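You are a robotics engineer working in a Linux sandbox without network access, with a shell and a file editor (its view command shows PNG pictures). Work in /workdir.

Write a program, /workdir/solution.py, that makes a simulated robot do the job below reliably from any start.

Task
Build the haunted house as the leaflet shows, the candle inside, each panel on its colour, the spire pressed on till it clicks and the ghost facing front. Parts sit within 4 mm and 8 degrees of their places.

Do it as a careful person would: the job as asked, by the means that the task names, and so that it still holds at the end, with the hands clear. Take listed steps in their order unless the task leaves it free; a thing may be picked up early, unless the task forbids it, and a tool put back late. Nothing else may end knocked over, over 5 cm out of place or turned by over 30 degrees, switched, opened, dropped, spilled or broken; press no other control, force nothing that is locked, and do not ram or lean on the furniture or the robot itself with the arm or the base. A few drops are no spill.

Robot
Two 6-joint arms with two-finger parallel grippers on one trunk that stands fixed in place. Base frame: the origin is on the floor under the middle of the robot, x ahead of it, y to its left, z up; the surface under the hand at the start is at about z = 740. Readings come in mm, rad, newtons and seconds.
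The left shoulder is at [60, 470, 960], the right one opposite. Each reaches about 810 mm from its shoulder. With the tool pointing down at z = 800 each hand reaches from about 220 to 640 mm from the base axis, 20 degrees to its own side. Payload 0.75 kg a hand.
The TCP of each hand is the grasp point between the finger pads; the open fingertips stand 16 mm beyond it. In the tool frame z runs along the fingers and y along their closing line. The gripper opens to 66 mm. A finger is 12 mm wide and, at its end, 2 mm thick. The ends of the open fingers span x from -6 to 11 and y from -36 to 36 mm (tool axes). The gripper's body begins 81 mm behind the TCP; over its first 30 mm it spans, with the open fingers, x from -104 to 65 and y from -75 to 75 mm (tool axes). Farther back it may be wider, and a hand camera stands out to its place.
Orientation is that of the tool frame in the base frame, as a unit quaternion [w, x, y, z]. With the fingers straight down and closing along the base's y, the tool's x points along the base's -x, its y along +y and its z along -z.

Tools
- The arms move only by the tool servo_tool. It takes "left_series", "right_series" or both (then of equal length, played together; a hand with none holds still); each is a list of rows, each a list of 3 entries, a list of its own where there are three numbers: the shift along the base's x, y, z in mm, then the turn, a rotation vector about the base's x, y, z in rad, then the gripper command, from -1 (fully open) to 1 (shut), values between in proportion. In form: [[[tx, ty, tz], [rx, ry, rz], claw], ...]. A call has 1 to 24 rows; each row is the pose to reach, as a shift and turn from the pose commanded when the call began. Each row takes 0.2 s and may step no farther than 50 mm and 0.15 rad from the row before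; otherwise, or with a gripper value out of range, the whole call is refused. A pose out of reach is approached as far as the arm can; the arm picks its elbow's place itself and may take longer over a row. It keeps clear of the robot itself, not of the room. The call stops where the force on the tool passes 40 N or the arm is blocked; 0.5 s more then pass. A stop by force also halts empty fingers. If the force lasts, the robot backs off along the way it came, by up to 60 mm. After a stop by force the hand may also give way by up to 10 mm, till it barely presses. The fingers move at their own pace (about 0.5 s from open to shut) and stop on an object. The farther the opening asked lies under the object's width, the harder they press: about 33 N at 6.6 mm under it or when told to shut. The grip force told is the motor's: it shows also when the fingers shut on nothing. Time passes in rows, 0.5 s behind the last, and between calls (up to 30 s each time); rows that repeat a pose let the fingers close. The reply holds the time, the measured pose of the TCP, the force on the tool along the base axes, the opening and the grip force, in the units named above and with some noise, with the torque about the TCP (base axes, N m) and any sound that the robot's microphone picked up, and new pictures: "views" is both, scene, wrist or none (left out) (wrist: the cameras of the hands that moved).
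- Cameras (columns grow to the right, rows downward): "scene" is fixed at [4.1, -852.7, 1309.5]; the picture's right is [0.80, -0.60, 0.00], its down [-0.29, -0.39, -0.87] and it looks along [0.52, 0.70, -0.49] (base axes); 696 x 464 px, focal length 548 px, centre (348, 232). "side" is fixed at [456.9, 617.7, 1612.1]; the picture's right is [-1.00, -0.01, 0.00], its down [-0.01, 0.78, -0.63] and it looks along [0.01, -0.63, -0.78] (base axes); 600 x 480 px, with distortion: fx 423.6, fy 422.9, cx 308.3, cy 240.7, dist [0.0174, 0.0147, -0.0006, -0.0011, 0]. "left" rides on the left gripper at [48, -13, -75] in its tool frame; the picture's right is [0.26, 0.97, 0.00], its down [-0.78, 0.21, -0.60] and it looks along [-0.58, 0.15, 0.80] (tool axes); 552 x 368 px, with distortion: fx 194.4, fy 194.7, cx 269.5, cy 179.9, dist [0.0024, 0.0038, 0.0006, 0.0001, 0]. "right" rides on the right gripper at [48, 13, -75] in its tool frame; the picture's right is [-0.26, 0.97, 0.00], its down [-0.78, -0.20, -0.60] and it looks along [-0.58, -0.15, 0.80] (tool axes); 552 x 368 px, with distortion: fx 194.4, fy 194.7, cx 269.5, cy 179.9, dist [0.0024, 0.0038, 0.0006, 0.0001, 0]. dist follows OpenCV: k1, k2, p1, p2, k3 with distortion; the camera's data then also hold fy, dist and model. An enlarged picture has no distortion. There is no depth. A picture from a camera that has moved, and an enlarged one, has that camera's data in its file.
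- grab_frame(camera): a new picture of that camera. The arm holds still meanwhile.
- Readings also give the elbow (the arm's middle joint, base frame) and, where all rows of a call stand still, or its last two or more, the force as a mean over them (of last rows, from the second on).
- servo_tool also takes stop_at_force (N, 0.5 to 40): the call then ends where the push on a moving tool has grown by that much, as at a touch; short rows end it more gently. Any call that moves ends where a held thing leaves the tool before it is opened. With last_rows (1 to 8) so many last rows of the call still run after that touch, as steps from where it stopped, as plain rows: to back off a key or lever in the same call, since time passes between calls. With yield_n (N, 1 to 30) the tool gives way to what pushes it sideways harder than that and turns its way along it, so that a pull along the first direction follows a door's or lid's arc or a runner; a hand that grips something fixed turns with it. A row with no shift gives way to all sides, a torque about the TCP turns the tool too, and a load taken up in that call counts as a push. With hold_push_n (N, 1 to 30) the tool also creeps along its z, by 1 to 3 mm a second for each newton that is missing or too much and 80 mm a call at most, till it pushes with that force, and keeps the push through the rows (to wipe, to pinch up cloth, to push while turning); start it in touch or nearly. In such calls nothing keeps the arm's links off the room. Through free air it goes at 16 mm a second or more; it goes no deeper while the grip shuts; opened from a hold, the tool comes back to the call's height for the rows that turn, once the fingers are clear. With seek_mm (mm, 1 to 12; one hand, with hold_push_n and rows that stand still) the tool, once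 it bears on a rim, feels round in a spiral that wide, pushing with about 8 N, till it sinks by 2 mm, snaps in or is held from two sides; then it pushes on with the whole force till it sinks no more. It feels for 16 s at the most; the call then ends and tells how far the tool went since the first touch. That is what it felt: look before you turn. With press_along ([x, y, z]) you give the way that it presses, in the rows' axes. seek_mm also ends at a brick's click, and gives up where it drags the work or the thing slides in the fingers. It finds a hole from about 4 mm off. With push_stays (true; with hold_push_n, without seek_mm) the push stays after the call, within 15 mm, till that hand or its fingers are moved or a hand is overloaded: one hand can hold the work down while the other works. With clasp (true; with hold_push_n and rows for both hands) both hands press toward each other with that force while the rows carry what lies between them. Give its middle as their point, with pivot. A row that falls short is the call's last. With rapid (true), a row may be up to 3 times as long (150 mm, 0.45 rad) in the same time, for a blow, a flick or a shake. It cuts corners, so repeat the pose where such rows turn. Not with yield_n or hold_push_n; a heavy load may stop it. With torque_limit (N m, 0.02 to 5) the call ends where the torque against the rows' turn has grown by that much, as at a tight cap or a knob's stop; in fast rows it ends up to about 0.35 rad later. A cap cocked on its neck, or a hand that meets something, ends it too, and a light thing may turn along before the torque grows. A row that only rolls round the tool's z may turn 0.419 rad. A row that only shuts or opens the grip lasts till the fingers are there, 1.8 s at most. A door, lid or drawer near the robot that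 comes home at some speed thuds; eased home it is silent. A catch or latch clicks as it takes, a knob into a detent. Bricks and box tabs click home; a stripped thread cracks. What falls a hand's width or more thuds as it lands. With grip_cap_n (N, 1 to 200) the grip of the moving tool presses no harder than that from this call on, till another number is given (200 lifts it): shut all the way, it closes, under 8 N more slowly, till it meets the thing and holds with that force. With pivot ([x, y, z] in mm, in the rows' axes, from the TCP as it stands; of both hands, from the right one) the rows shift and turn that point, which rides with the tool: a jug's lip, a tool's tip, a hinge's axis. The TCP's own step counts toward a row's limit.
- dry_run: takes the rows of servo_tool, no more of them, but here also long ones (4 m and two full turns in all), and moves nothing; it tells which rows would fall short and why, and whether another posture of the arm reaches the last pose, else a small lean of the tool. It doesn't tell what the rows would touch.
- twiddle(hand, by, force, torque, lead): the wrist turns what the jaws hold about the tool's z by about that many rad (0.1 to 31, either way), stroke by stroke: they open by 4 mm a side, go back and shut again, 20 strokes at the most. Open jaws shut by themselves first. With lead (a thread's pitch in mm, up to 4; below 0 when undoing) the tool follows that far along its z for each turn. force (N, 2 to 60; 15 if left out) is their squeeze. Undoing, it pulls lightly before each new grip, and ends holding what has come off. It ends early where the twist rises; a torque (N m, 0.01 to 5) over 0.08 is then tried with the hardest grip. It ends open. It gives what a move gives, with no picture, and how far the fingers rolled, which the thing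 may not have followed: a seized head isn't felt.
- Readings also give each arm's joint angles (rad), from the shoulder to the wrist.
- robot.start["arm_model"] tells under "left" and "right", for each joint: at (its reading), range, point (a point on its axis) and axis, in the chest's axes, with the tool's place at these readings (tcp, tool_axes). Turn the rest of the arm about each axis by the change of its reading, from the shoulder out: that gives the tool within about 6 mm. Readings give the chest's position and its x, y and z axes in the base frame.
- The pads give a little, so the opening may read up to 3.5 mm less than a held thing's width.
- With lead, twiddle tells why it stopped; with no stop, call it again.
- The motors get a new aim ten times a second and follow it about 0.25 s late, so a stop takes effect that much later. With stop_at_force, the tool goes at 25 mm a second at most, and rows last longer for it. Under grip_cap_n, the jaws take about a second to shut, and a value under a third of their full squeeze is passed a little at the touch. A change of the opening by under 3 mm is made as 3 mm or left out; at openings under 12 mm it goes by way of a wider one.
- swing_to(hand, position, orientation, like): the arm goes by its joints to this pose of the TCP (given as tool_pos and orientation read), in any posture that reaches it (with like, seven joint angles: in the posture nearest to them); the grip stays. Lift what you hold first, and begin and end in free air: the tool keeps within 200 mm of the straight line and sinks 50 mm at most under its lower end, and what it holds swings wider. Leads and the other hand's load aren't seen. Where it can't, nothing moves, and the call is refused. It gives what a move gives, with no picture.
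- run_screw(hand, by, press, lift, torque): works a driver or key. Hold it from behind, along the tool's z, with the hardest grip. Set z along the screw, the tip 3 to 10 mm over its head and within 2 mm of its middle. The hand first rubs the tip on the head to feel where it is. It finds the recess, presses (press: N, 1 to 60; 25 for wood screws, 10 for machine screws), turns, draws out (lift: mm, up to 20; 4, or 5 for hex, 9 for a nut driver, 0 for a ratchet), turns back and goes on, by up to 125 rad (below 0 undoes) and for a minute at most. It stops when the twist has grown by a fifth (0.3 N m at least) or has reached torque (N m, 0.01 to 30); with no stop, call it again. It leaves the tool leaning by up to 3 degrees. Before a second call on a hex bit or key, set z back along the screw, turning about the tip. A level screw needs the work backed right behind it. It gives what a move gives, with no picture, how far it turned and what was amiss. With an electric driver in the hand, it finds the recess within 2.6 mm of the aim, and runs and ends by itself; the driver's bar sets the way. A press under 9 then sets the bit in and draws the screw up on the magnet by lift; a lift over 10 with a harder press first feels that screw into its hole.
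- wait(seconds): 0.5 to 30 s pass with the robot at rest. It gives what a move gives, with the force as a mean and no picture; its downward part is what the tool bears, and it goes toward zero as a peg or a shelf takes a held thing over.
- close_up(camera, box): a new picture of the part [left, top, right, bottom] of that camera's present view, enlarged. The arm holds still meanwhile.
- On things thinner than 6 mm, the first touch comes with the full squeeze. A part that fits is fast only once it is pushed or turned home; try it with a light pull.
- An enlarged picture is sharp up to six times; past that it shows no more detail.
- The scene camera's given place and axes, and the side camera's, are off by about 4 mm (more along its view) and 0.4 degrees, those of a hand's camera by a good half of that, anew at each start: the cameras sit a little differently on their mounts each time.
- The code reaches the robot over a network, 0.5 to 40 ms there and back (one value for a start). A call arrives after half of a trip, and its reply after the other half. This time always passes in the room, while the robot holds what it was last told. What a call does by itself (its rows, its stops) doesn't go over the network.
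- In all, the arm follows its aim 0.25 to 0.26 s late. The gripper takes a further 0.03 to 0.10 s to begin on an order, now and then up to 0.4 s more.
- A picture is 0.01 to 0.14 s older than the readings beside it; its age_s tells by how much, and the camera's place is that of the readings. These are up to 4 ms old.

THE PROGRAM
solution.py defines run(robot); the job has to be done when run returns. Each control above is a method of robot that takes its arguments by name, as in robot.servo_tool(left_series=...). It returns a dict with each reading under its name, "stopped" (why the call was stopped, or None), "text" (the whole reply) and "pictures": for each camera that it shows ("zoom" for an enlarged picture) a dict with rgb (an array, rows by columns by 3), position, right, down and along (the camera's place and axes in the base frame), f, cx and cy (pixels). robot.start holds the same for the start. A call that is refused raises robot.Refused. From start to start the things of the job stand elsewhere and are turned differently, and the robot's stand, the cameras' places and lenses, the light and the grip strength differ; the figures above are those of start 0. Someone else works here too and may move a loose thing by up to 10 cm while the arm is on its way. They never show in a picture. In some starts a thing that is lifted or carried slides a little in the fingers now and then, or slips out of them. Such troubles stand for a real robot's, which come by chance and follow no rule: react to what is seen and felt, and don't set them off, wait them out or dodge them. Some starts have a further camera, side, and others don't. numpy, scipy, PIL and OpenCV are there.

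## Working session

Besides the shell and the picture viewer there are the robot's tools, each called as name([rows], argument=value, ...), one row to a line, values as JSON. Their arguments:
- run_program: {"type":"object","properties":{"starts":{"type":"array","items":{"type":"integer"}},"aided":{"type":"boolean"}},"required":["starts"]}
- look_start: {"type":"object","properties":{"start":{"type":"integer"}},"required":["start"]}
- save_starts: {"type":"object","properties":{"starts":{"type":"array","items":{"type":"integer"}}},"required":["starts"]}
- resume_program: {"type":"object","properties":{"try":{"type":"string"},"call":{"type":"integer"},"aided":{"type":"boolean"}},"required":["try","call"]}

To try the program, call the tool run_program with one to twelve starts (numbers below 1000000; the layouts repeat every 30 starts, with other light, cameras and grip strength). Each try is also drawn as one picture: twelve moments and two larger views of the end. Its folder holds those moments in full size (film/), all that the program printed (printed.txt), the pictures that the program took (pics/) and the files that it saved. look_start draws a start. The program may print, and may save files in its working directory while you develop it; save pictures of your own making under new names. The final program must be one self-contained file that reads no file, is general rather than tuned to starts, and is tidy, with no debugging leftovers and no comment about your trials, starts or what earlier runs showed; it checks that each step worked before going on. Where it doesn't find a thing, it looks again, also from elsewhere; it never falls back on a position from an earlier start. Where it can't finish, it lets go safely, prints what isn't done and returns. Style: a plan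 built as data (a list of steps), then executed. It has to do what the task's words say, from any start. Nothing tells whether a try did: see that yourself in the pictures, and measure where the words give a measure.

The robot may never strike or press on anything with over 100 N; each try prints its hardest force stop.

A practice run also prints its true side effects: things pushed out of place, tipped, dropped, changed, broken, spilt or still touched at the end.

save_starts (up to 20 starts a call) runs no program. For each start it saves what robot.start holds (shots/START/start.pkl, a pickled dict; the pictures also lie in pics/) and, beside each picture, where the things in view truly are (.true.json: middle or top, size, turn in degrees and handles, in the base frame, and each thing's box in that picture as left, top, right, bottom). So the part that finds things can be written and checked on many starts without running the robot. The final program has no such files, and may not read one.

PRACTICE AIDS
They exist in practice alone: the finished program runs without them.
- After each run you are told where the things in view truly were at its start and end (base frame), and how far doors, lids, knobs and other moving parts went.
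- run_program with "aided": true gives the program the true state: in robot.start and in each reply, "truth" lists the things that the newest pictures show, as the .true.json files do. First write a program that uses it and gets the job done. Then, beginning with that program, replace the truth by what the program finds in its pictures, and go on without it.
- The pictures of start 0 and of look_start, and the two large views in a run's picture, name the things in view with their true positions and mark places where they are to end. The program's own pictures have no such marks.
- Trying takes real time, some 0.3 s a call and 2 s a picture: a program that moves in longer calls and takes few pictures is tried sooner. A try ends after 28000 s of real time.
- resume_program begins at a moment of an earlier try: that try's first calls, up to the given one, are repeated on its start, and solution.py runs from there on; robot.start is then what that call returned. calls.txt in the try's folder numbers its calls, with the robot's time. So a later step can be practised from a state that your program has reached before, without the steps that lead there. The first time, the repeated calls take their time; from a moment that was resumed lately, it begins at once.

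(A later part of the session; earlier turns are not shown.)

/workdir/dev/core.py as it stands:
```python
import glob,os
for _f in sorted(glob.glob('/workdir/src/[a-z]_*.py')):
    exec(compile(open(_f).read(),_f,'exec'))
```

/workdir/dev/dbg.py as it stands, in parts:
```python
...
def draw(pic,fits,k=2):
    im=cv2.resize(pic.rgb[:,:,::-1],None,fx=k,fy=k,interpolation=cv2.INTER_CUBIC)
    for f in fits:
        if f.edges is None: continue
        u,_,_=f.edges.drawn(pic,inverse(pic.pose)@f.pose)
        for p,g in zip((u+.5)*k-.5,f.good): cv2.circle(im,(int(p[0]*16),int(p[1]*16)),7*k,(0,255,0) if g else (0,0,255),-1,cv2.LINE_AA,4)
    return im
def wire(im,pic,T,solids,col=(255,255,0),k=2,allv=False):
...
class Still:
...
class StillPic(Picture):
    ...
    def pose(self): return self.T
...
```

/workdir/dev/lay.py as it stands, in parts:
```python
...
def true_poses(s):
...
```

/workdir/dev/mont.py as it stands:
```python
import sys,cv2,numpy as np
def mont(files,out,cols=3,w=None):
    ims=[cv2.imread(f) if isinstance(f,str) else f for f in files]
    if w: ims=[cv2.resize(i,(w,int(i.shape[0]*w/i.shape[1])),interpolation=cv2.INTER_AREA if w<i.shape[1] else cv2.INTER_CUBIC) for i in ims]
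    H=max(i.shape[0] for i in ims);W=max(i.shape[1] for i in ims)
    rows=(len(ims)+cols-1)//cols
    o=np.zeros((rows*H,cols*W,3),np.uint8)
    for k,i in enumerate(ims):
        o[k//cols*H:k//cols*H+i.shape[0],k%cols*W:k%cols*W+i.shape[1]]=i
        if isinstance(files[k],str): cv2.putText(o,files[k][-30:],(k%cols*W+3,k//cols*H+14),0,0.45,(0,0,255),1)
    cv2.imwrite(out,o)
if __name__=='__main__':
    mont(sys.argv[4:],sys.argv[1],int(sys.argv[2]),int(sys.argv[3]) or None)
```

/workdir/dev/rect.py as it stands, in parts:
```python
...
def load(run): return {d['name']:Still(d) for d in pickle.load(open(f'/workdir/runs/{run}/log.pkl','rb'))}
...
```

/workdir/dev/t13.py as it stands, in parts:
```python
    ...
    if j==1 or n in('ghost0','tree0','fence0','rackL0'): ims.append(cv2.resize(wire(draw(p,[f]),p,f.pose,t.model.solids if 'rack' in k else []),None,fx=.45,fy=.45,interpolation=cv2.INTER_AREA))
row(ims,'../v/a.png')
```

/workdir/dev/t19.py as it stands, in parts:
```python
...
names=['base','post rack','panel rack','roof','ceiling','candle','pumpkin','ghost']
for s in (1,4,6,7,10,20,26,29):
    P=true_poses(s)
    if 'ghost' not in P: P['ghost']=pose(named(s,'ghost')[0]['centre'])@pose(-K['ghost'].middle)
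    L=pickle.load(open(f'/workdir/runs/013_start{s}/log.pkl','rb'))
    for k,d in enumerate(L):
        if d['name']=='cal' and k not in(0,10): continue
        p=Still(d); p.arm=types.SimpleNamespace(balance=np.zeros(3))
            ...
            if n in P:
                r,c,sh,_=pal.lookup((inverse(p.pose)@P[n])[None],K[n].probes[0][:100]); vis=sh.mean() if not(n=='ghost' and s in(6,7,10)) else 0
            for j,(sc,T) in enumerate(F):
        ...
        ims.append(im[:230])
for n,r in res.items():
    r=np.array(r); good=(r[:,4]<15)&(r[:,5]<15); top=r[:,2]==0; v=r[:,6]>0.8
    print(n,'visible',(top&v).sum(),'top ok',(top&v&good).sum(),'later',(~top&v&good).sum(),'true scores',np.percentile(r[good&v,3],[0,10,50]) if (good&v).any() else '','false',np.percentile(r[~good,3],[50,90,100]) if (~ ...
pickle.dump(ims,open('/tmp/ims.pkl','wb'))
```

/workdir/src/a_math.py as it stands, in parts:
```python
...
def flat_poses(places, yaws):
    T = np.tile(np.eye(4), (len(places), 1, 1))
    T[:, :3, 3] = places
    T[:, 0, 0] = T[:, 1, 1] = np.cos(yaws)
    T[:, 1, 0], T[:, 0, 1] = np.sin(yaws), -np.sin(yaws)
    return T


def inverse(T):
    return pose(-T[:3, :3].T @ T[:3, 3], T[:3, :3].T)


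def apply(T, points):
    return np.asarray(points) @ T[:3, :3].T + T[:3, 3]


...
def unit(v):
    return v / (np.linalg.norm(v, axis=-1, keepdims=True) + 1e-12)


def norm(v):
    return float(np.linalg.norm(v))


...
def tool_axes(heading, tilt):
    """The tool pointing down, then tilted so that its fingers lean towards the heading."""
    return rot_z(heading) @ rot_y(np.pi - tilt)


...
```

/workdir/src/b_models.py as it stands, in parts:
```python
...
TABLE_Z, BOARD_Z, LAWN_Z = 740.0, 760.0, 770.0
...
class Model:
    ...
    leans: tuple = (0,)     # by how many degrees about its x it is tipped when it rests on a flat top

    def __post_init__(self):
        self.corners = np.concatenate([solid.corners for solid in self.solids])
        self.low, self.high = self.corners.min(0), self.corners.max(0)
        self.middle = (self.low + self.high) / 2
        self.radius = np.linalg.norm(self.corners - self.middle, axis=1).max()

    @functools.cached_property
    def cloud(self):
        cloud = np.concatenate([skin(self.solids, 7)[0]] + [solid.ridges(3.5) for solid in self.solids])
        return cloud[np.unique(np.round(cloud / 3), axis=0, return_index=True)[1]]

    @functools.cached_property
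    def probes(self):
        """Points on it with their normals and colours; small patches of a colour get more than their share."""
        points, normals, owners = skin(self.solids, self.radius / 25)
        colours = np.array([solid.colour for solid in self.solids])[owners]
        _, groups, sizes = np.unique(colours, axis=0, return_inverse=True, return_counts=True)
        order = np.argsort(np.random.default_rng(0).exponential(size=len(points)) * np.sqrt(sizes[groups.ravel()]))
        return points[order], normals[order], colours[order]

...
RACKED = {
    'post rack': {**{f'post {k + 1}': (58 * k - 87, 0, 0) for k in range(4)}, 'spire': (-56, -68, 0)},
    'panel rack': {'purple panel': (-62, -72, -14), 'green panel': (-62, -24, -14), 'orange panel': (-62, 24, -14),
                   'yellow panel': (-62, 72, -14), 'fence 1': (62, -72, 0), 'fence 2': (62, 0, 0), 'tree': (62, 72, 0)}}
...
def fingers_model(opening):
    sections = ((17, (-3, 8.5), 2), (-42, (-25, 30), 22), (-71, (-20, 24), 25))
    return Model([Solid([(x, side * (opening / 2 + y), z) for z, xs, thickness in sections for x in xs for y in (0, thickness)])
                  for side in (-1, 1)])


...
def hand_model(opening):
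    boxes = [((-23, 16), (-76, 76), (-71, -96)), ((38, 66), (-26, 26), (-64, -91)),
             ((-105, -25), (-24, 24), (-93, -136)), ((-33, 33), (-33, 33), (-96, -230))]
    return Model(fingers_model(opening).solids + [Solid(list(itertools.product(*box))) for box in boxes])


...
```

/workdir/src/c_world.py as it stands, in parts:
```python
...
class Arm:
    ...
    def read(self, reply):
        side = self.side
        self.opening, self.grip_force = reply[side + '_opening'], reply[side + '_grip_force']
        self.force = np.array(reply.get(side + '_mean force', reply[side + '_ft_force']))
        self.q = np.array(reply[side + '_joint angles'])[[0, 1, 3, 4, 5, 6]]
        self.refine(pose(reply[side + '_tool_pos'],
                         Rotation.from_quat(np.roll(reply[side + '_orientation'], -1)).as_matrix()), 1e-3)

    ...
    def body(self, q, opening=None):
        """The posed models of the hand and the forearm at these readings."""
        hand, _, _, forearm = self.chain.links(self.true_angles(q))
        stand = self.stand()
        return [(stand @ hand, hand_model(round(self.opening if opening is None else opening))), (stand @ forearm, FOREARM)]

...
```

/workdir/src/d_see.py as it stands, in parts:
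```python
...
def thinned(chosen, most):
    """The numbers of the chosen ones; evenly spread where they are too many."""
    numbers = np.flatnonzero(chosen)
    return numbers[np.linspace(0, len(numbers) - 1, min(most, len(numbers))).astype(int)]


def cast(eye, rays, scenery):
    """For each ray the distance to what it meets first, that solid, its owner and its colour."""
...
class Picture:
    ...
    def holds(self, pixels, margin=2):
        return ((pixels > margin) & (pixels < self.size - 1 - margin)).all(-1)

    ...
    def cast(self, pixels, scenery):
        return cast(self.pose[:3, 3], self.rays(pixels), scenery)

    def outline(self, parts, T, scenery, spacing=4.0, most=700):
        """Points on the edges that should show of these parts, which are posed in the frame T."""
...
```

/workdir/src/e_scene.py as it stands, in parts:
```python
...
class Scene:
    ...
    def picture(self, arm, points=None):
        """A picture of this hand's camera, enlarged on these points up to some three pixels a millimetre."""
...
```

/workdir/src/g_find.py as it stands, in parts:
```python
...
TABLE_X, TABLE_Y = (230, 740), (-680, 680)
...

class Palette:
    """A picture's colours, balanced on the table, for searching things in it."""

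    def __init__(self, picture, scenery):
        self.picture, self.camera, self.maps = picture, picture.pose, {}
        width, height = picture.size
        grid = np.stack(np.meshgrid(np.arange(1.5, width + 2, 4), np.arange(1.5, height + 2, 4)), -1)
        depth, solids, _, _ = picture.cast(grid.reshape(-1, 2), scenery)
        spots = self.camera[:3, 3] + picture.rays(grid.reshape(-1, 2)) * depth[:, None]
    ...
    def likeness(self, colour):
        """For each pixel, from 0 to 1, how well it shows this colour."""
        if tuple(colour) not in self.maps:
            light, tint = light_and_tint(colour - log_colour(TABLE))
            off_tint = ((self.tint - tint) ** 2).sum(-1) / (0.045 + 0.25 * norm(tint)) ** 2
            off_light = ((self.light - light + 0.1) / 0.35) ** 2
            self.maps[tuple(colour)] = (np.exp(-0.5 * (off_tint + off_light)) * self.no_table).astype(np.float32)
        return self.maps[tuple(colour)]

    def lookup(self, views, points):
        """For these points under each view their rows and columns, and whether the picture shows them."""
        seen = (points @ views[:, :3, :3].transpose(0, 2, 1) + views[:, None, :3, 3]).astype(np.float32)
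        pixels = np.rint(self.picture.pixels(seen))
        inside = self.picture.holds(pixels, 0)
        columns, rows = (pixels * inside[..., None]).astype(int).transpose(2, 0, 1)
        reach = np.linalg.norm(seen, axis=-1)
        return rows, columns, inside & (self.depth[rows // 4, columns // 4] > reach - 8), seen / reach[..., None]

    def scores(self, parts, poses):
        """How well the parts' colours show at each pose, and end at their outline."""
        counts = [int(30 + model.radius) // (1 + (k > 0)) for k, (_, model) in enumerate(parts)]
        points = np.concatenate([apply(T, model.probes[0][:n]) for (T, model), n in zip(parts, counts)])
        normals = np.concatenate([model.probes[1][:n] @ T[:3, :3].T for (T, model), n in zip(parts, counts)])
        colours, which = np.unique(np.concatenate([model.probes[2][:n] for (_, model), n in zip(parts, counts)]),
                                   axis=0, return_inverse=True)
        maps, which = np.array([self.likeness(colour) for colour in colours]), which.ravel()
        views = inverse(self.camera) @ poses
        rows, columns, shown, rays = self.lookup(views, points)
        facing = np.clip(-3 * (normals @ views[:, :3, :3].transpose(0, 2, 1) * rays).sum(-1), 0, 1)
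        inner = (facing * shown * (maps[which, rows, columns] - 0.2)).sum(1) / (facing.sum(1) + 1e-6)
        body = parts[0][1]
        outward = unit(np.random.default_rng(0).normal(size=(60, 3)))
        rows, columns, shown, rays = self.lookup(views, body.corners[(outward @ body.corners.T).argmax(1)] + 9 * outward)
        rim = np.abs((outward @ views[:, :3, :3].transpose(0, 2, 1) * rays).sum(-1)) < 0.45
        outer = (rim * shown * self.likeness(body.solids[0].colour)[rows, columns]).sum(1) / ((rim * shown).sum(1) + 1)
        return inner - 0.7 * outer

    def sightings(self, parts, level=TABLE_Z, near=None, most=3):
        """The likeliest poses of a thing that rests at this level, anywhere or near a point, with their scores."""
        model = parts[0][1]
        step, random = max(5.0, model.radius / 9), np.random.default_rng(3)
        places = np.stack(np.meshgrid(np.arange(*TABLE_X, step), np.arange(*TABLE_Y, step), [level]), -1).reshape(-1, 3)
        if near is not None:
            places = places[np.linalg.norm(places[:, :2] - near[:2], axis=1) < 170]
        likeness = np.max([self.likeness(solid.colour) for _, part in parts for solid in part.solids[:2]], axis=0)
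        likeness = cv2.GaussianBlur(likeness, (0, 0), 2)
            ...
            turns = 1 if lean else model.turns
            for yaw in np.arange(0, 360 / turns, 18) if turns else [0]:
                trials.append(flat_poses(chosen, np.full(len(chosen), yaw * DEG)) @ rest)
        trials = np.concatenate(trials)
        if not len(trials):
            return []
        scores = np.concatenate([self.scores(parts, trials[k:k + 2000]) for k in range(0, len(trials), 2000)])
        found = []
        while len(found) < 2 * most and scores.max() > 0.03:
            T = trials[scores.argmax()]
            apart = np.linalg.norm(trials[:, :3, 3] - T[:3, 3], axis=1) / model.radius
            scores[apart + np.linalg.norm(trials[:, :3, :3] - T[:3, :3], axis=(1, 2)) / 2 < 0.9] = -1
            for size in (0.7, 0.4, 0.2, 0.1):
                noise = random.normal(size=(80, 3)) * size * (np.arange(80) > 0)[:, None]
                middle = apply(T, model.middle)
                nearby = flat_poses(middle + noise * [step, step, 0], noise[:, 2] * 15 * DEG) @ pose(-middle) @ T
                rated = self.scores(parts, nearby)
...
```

View /workdir/v/a.png

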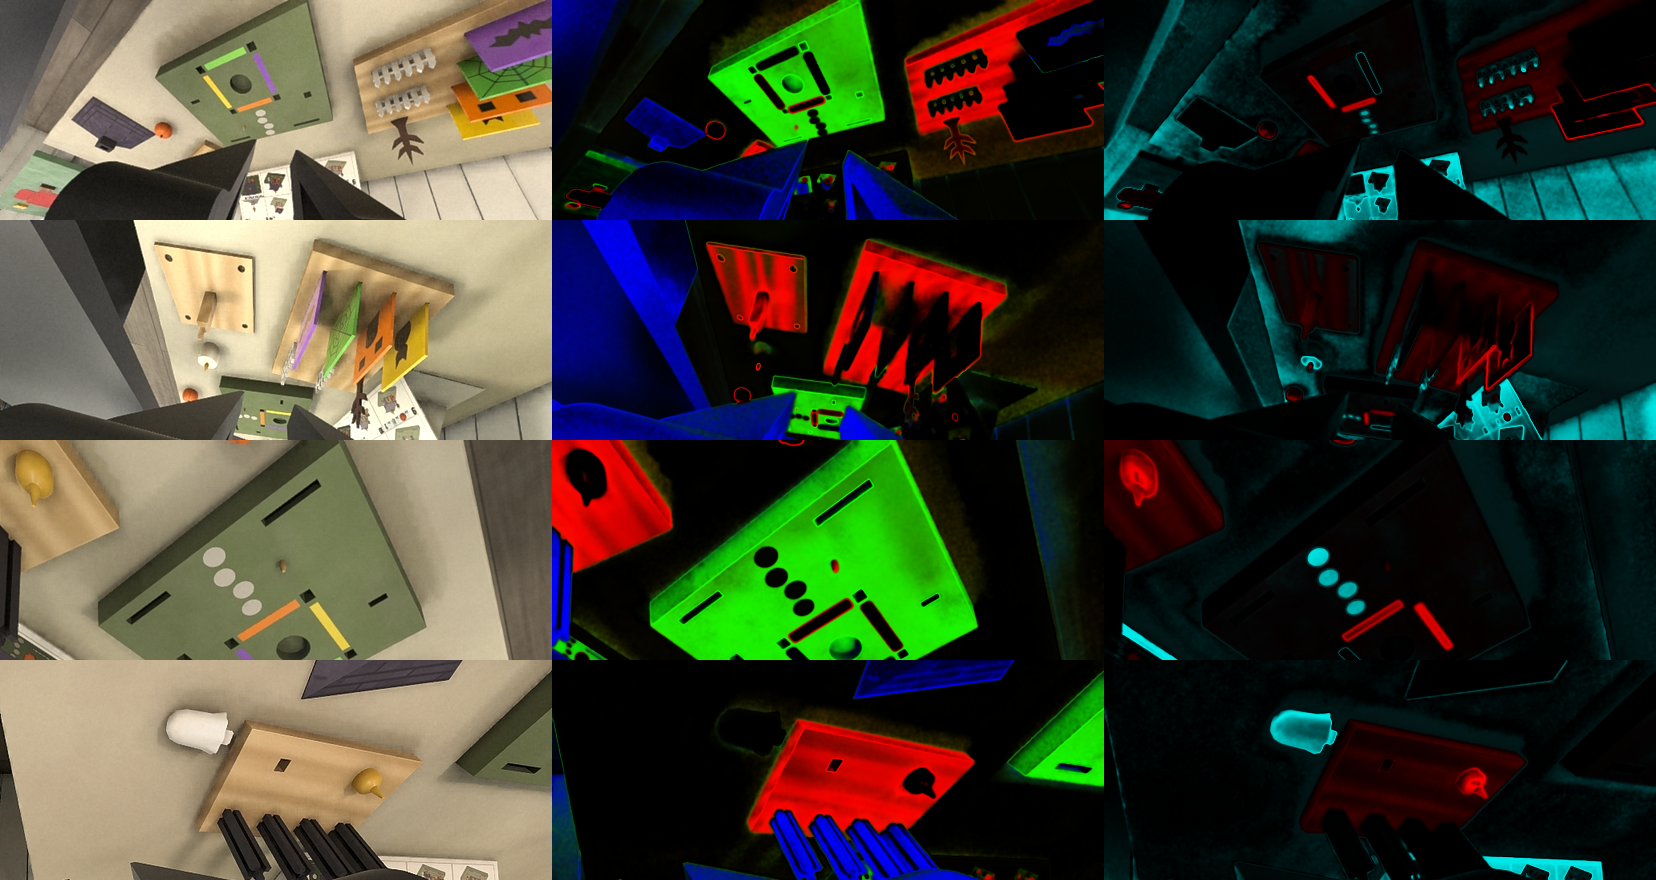

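```bash
cd /workdir/dev && python - <<'E'
p='/workdir/src/g_find.py'; s=open(p).read()
s=s.replace('''        views = inverse(self.camera) @ poses
''','''        if len(parts) > 1:
            maps = 0.6 * maps + 0.4 * maps.max(0)
        views = inverse(self.camera) @ poses
''')
a=s.index("        outer = (rim * shown"); b=s.index("    def sightings")
s=s[:a]+'''        rim &= shown & (self.depth[rows // 4, columns // 4] > 5e3)
        beyond = np.maximum(self.likeness(body.solids[0].colour), 0.6 * self.no_table)
        return inner - 0.7 * ((rim * beyond[rows, columns]).sum(1) + 0.4) / (rim.sum(1) + 1) * (len(parts) == 1 or 0.4)

'''+s[b:]
s=s.replace("scores.max() > 0.03","scores.max() > -0.05").replace("body.corners.T).argmax(1)] + 9 * outward","body.corners.T).argmax(1)] + 11 * outward")
open(p,'w').write(s)
s=open('t19.py').read()
s=s.replace("if d['name']=='cal' and k not in(0,10): continue","if d['name']=='cal': continue")
s=s.replace("good=(r[:,4]<15)&(r[:,5]<15)","good=(r[:,4]<22)&(r[:,5]<15)")
s=s.replace("pickle.dump(ims","""for n,r in res.items():
    r=np.array(r); good=(r[:,4]<22)&(r[:,5]<15)
    print(n,' '.join('%d:%.2f/%.2f'%(s,r[(r[:,0]==s)&good,3].max(initial=-1),r[(r[:,0]==s)&~good,3].max(initial=-1)) for s in np.unique(r[:,0])))
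pickle.dump(ims""")
open('t19.py','w').write(s)
E
python t19.py
```

```text
base visible 27 top ok 24 later 0 true scores [0.2  0.21 0.29] false [0.08 0.14 0.2 ] err [4.74 6.01] t 0.26 [(1, 9), (1, 19), (29, 19)]
post rack visible 20 top ok 17 later 4 true scores [0.22 0.31 0.36] false [0.17 0.26 0.33] err [11.97  4.7 ] t 0.59 [(6, 9), (7, 7), (26, 7)]
panel rack visible 25 top ok 14 later 2 true scores [0.11 0.15 0.19] false [0.12 0.16 0.22] err [12.16  9.8 ] t 0.71 [(1, 7), (1, 9), (6, 6), (7, 6), (7, 17), (10, 6), (10, 7), (20, 17), (26, 6), (26, 9), (26, 17)]
roof visible 3 top ok 2 later 1 true scores [0.29 0.32 0.44] false [0.05 0.29 0.41] err [6.15 5.69] t 0.07 [(29, 7)]
ceiling visible 6 top ok 3 later 2 true scores [0.46 0.46 0.47] false [0.05 0.25 0.53] err [12.22 11.46] t 0.13 [(6, 9), (10, 9), (20, 17)]
candle visible 20 top ok 14 later 3 true scores [0.06 0.08 0.15] false [0.09 0.16 0.26] err [14.68  0.  ] t 0.07 [(1, 17), (6, 9), (10, 6), (20, 9), (20, 17), (26, 9)]
pumpkin visible 0 top ok 0 later 0 true scores  false [-1. -1. -1.] err  t 0.03 []
ghost visible 11 top ok 7 later 24 true scores [0.22 0.25 0.33] false [0.35 0.44 0.51] err [12.98  0.  ] t 0.25 [(4, 18), (20, 16), (20, 18), (26, 18)]
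base 1:0.29/0.14 4:0.39/0.20 6:0.43/0.15 7:0.33/0.17 10:0.42/0.16 20:0.27/0.12 26:0.33/0.16 29:0.37/0.16
post rack 1:0.40/0.30 4:0.37/0.28 6:0.41/0.33 7:0.37/0.31 10:0.35/0.27 20:0.38/0.28 26:0.35/0.28 29:0.39/0.30
panel rack 1:0.19/0.16 4:0.22/0.18 6:0.23/0.22 7:0.16/0.22 10:0.10/0.15 20:0.21/0.18 26:0.20/0.20 29:0.25/0.18
roof 1:-1.00/0.13 4:0.41/0.29 6:0.42/0.36 7:0.40/0.27 10:0.44/0.35 20:-1.00/0.06 26:0.50/0.36 29:0.29/0.41
ceiling 1:0.52/0.39 4:0.47/0.31 6:0.49/0.38 7:-1.00/0.38 10:0.56/0.53 20:-1.00/0.43 26:-1.00/0.38 29:0.37/0.28
candle 1:0.20/0.16 4:0.15/0.25 6:0.25/0.18 7:0.14/0.19 10:0.17/0.16 20:0.15/0.21 26:0.26/0.22 29:0.21/0.26
pumpkin 1:0.41/-1.00 4:0.40/-1.00 6:-1.00/-1.00 7:0.30/-1.00 10:0.19/-1.00 20:0.15/-1.00 26:0.34/-1.00 29:0.29/-1.00
ghost 1:0.35/0.44 4:0.40/0.50 6:-1.00/0.47 7:-1.00/0.48 10:-1.00/0.36 20:0.50/0.51 26:0.36/0.41 29:0.38/0.47
```

```bash
cd /workdir/dev && cat > t20.py <<'E'
from dbg import *
from lay import *
from mont import mont
import types
K=kit(); ims=[]
names=['base','post rack','panel rack','roof','ceiling','candle','pumpkin','ghost']
for s,k,n in((7,6,'panel rack'),(10,6,'panel rack'),(26,9,'panel rack'),(4,18,'ghost'),(20,16,'ghost'),(26,18,'ghost'),(10,6,'candle'),(20,9,'candle'),(26,9,'candle')):
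    d=pickle.load(open(f'/workdir/runs/013_start{s}/log.pkl','rb'))[k]; P=true_poses(s)
    p=Still(d); p.arm=types.SimpleNamespace(balance=np.zeros(3))
    hs=[(None,T,fingers_model(20) if h==d['side'] else hand_model(20)) for h,(T,o) in d['hands'].items()]
    pal=Palette(p,hs+[(None,P[c],K[c]) for m in names[:min(5,names.index(n))] for c in [m,*RACKED.get(m,{})]])
    parts=[(np.eye(4),K[n])]+[(pose(v),K[c]) for c,v in RACKED.get(n,{}).items()]
    F=pal.sightings(parts); im=draw(p,[],1)
    for (sc,T),c in zip(F,((0,0,255),(255,0,0))): wire(im,p,T,K[n].solids[:1],c,k=1)
    if n in P: wire(im,p,P[n],K[n].solids[:1],(0,255,0),k=1)
    print(n,[round(f[0],2) for f in F],pal.scores(parts,P[n][None]) if n in P else '')
    ims.append(im[:240])
mont(ims,'../v/a.png',3)
E
python t20.py
```

```text
panel rack [np.float64(0.17), np.float64(0.15), np.float64(0.14)] [0.13]
panel rack [np.float64(0.15), np.float64(0.14), np.float64(0.14)] [0.12]
panel rack [np.float64(0.12), np.float64(0.11), np.float64(0.1)] [0.09]
ghost [np.float64(0.44), np.float64(0.41), np.float64(0.4)] 
ghost [np.float64(0.48), np.float64(0.39), np.float64(0.39)] [0.33]
ghost [np.float64(0.36), np.float64(0.36), np.float64(0.34)] 
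candle [np.float64(0.16)] [-0.01]
candle [np.float64(0.18), np.float64(0.16), np.float64(0.1)] [0.04]
candle [np.float64(0.22), np.float64(0.14)] [-0.05]
```

View /workdir/v/a.png

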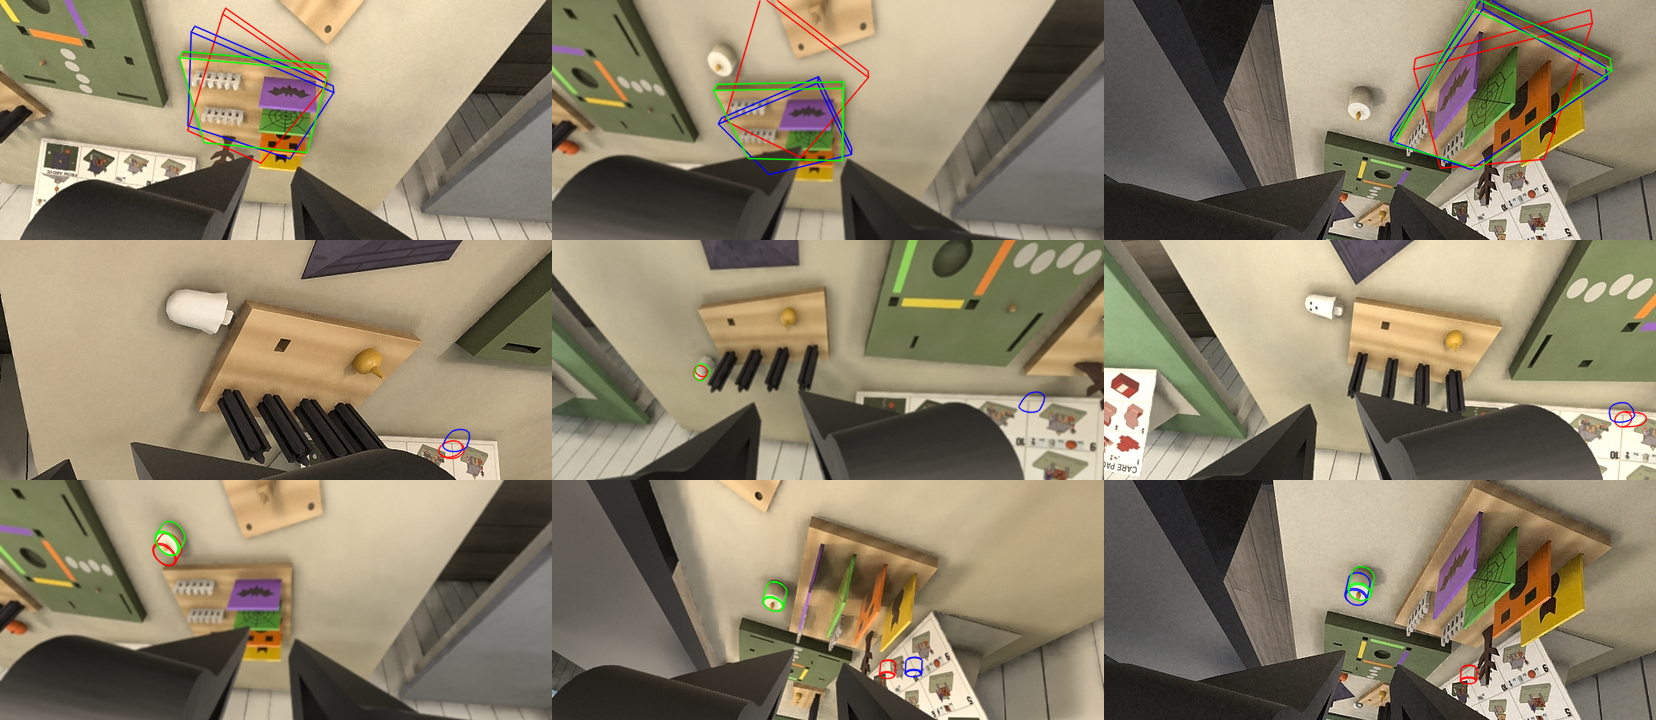

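```bash
cd /workdir/dev && python - <<'E'
p='/workdir/src/b_models.py'; s=open(p).read()
a=s.index('    @functools.cached_property\n    def probes'); b=s.index('    @functools.cached_property\n    def rests')
s=s[:a]+s[b:]
open(p,'w').write(s)
p='/workdir/src/g_find.py'; s=open(p).read()
s=s.replace('''class Palette:''','''class Template:
    """How some parts, taken as one body, look from all round: spots on them with their colours, and a halo."""

    INNER, HALO = 90, 36
    turns = np.arange(120)
    WAYS = np.array([tool_axes(2.39996 * k, np.arccos(1 - (k + 0.5) / 60)) for k in turns])

    def __init__(self, parts):
        self.parts, self.model = parts, parts[0][1]
        corners = np.concatenate([apply(T, model.corners) for T, model in parts])
        self.middle = (corners.min(0) + corners.max(0)) / 2
        self.radius = np.linalg.norm(corners - self.middle, axis=1).max()
        solids = [solid for _, model in parts for solid in model.solids]
        self.colours, numbers = np.unique([solid.colour for solid in solids], axis=0, return_inverse=True)
        self.numbers = dict(zip(map(id, solids), numbers.ravel()))

    @functools.lru_cache(None)
    def seen_along(self, way):
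        axes, random = self.WAYS[way], np.random.default_rng(0)
        rim = 6 + 0.1 * self.radius
        ticks, pitch = np.linspace(-1, 1, 48, retstep=True)
        plane = np.stack(np.meshgrid(ticks, ticks), -1).reshape(-1, 2) @ axes[:, :2].T * (self.radius + 1.5 * rim)
        eye, aloft = -500 * axes[:, 2], pose(5000 * UP - self.middle)
        rays = unit(plane - eye)
        depth, solids, _, _ = cast(eye + 5000 * UP, rays, [(None, aloft @ T, model) for T, model in self.parts])
        hits = np.flatnonzero(solids)
        numbers = np.array([self.numbers[solid] for solid in solids[hits]])
        chosen = np.resize(np.argsort(random.exponential(size=len(hits)) * np.sqrt(np.bincount(numbers)[numbers])), self.INNER)
        away = cv2.distanceTransform((solids == 0).reshape(48, 48).astype(np.uint8), cv2.DIST_L2, 3).ravel()
        halo = np.argsort(np.abs(away * pitch * (self.radius + 1.5 * rim) - rim) + 3 * random.random(len(away)))[:self.HALO]
        return self.middle + np.r_[eye + (rays * depth[:, None])[hits[chosen]], plane[halo]], numbers[chosen]

    def spots(self, views):
        """For each view of the body its spots, then its halo, and the numbers of the spots' colours."""
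        sights = np.einsum('ni,nij->nj', views[:, :3, :3] @ self.middle + views[:, :3, 3], views[:, :3, :3])
        ways, which = np.unique((sights @ self.WAYS[:, :, 2].T).argmax(1), return_inverse=True)
        return [np.array(column)[which] for column in zip(*map(self.seen_along, ways))]


class Palette:''')
s=s.replace("    turns = np.arange(120)\n","").replace("for k in turns])\n\n    def __init__(self, parts)","for k in range(120)])\n\n    def __init__(self, parts)")
s=s.replace("off_light = ((self.light - light + 0.1) / 0.35) ** 2","off_light = ((self.light - light) / np.where(self.light > light, 0.3, 0.55)) ** 2")
a=s.index('    def lookup(')
s=s[:a]+'''    def lookup(self, seen):
        """The rows and columns of points in the camera's frame, and how far behind them the known things lie."""
        pixels = np.rint(self.picture.pixels(seen.astype(np.float32)))
        inside = self.picture.holds(pixels, 0)
        columns, rows = np.moveaxis((pixels * inside[..., None]).astype(int), -1, 0)
        return rows, columns, inside * self.depth[rows // 4, columns // 4] - np.linalg.norm(seen, axis=-1)

    def scores(self, template, poses):
        """How well the template's colours show at each pose, and end at its outline."""
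        views = inverse(self.camera) @ poses
        points, numbers = template.spots(views)
        rows, columns, behind = self.lookup(points @ views[:, :3, :3].transpose(0, 2, 1) + views[:, None, :3, 3])
        maps, n = np.array([self.likeness(colour) for colour in template.colours]), template.INNER
        inner = ((behind[:, :n] > -8) * (maps[numbers, rows[:, :n], columns[:, :n]] - 0.15)).mean(1)
        halo = behind[:, n:] > 3000
        outer = ((halo * np.maximum(maps.max(0), 0.6 * self.no_table)[rows[:, n:], columns[:, n:]]).sum(1) + 1) / (halo.sum(1) + 2)
        return inner - outer * min(1.0, 45 / template.radius)

    def sightings(self, template, level=TABLE_Z, near=None, most=3):
        """The likeliest poses of a thing that rests at this level, anywhere or near a point, with their scores."""
        model = template.model
        step, random = max(5.0, model.radius / 9), np.random.default_rng(3)
        places = np.stack(np.meshgrid(np.arange(*TABLE_X, step), np.arange(*TABLE_Y, step), [level]), -1).reshape(-1, 3)
        if near is not None:
            places = places[np.linalg.norm(places[:, :2] - near[:2], axis=1) < 170]
        likeness = cv2.GaussianBlur(np.max([self.likeness(colour) for colour in template.colours], axis=0), (0, 0), 3)
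        trials = []
        for lean, rest in zip(model.leans, model.rests):
            rows, columns, behind = self.lookup(apply(inverse(self.camera), places + apply(rest, model.middle)))
            chosen = places[thinned((behind > -8) * likeness[rows, columns] > 0.12, 1500)]
            turns = 1 if lean else model.turns
            for yaw in np.arange(0, 360 / turns, 18) if turns else [0]:
                trials.append(flat_poses(chosen, np.full(len(chosen), yaw * DEG)) @ rest)
        trials = np.concatenate(trials)
        if not len(trials):
            return []
        scores = np.concatenate([self.scores(template, trials[k:k + 2000]) for k in range(0, len(trials), 2000)])
        found = []
        while len(found) < 2 * most and scores.max() > -0.15:
            T = trials[scores.argmax()]
            apart = np.linalg.norm(trials[:, :3, 3] - T[:3, 3], axis=1) / model.radius
            scores[apart + np.linalg.norm(trials[:, :3, :3] - T[:3, :3], axis=(1, 2)) / 2 < 0.9] = -1
            for size in (0.7, 0.4, 0.2, 0.1):
                noise = random.normal(size=(80, 3)) * size * (np.arange(80) > 0)[:, None]
                middle = apply(T, model.middle)
                nearby = flat_poses(middle + noise * [step, step, 0], noise[:, 2] * 15 * DEG) @ pose(-middle) @ T
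                rated = self.scores(template, nearby)
                T = nearby[rated.argmax()]
            found.append((rated.max(), T))
        return sorted(found, key=lambda entry: -entry[0])[:most]
'''
open(p,'w').write(s)
s=open('t19.py').read()
s=s.replace("            parts=[(np.eye(4),K[n])]+[(pose(v),K[c]) for c,v in RACKED.get(n,{}).items()]\n","            parts=TP[n]\n")
s=s.replace("for s in (1,4","TP={n:Template([(np.eye(4),K[n])]+[(pose(v),K[c]) for c,v in RACKED.get(n,{}).items()]) for n in names}\nfor s in (1,4")
s=s.replace("r,c,sh,_=pal.lookup((inverse(p.pose)@P[n])[None],K[n].probes[0][:100]); vis=sh.mean()","r,c,sh=pal.lookup(apply(inverse(p.pose)@P[n],K[n].cloud)); vis=(sh>-8).mean()")
open('t19.py','w').write(s)
E
python t19.py
```

```text
base visible 23 top ok 23 later 0 true scores [0.36 0.4  0.5 ] false [0.21 0.31 0.36] err [3.66 2.45] t 0.27 []
post rack visible 20 top ok 19 later 3 true scores [0.34 0.41 0.52] false [0.21 0.3  0.42] err [9.55 5.18] t 0.20 [(6, 9)]
panel rack visible 25 top ok 25 later 0 true scores [0.22 0.28 0.33] false [0.09 0.14 0.23] err [10.1   3.52] t 0.24 []
roof visible 2 top ok 2 later 0 true scores [0.58 0.59 0.62] false [0.01 0.32 0.48] err [2.52 2.33] t 0.08 []
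ceiling visible 7 top ok 7 later 6 true scores [0.44 0.48 0.59] false [0.07 0.28 0.61] err [6.5  7.26] t 0.11 []
candle visible 21 top ok 20 later 2 true scores [-0.02  0.04  0.19] false [0.03 0.12 0.29] err [8.15 0.  ] t 0.08 [(6, 9)]
pumpkin visible 0 top ok 0 later 0 true scores  false [-1. -1. -1.] err  t 0.04 []
ghost visible 11 top ok 8 later 23 true scores [0.2  0.25 0.33] false [0.27 0.38 0.56] err [10.83  0.  ] t 0.33 [(20, 16), (20, 18), (26, 18)]
base 1:0.48/0.36 4:0.56/0.34 6:0.57/0.34 7:0.49/0.31 10:0.52/0.34 20:0.50/0.35 26:0.55/0.35 29:0.55/0.36
post rack 1:0.59/0.42 4:0.53/0.32 6:0.58/0.33 7:0.59/0.31 10:0.52/0.29 20:0.59/0.35 26:0.54/0.37 29:0.62/0.37
panel rack 1:0.36/0.20 4:0.45/0.23 6:0.40/0.21 7:0.37/0.13 10:0.30/0.15 20:0.36/0.17 26:0.35/0.14 29:0.42/0.20
roof 1:-1.00/0.26 4:0.36/0.36 6:0.47/0.34 7:0.52/0.38 10:0.46/0.47 20:-1.00/0.12 26:0.65/0.47 29:0.58/0.48
ceiling 1:0.64/0.51 4:0.64/0.40 6:0.57/0.38 7:0.46/0.49 10:0.66/0.61 20:0.55/0.45 26:0.46/0.38 29:0.46/0.37
candle 1:0.34/0.12 4:0.34/0.22 6:0.30/0.12 7:0.11/0.14 10:0.23/0.00 20:0.12/0.29 26:0.35/0.17 29:0.25/0.16
pumpkin 1:0.39/-1.00 4:0.41/-1.00 6:-0.09/-1.00 7:0.36/-1.00 10:0.19/-1.00 20:0.14/-1.00 26:0.33/-1.00 29:0.32/-1.00
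ghost 1:0.38/0.42 4:0.39/0.45 6:-1.00/0.37 7:-1.00/0.38 10:-1.00/0.33 20:0.48/0.56 26:0.33/0.37 29:0.42/0.41
```

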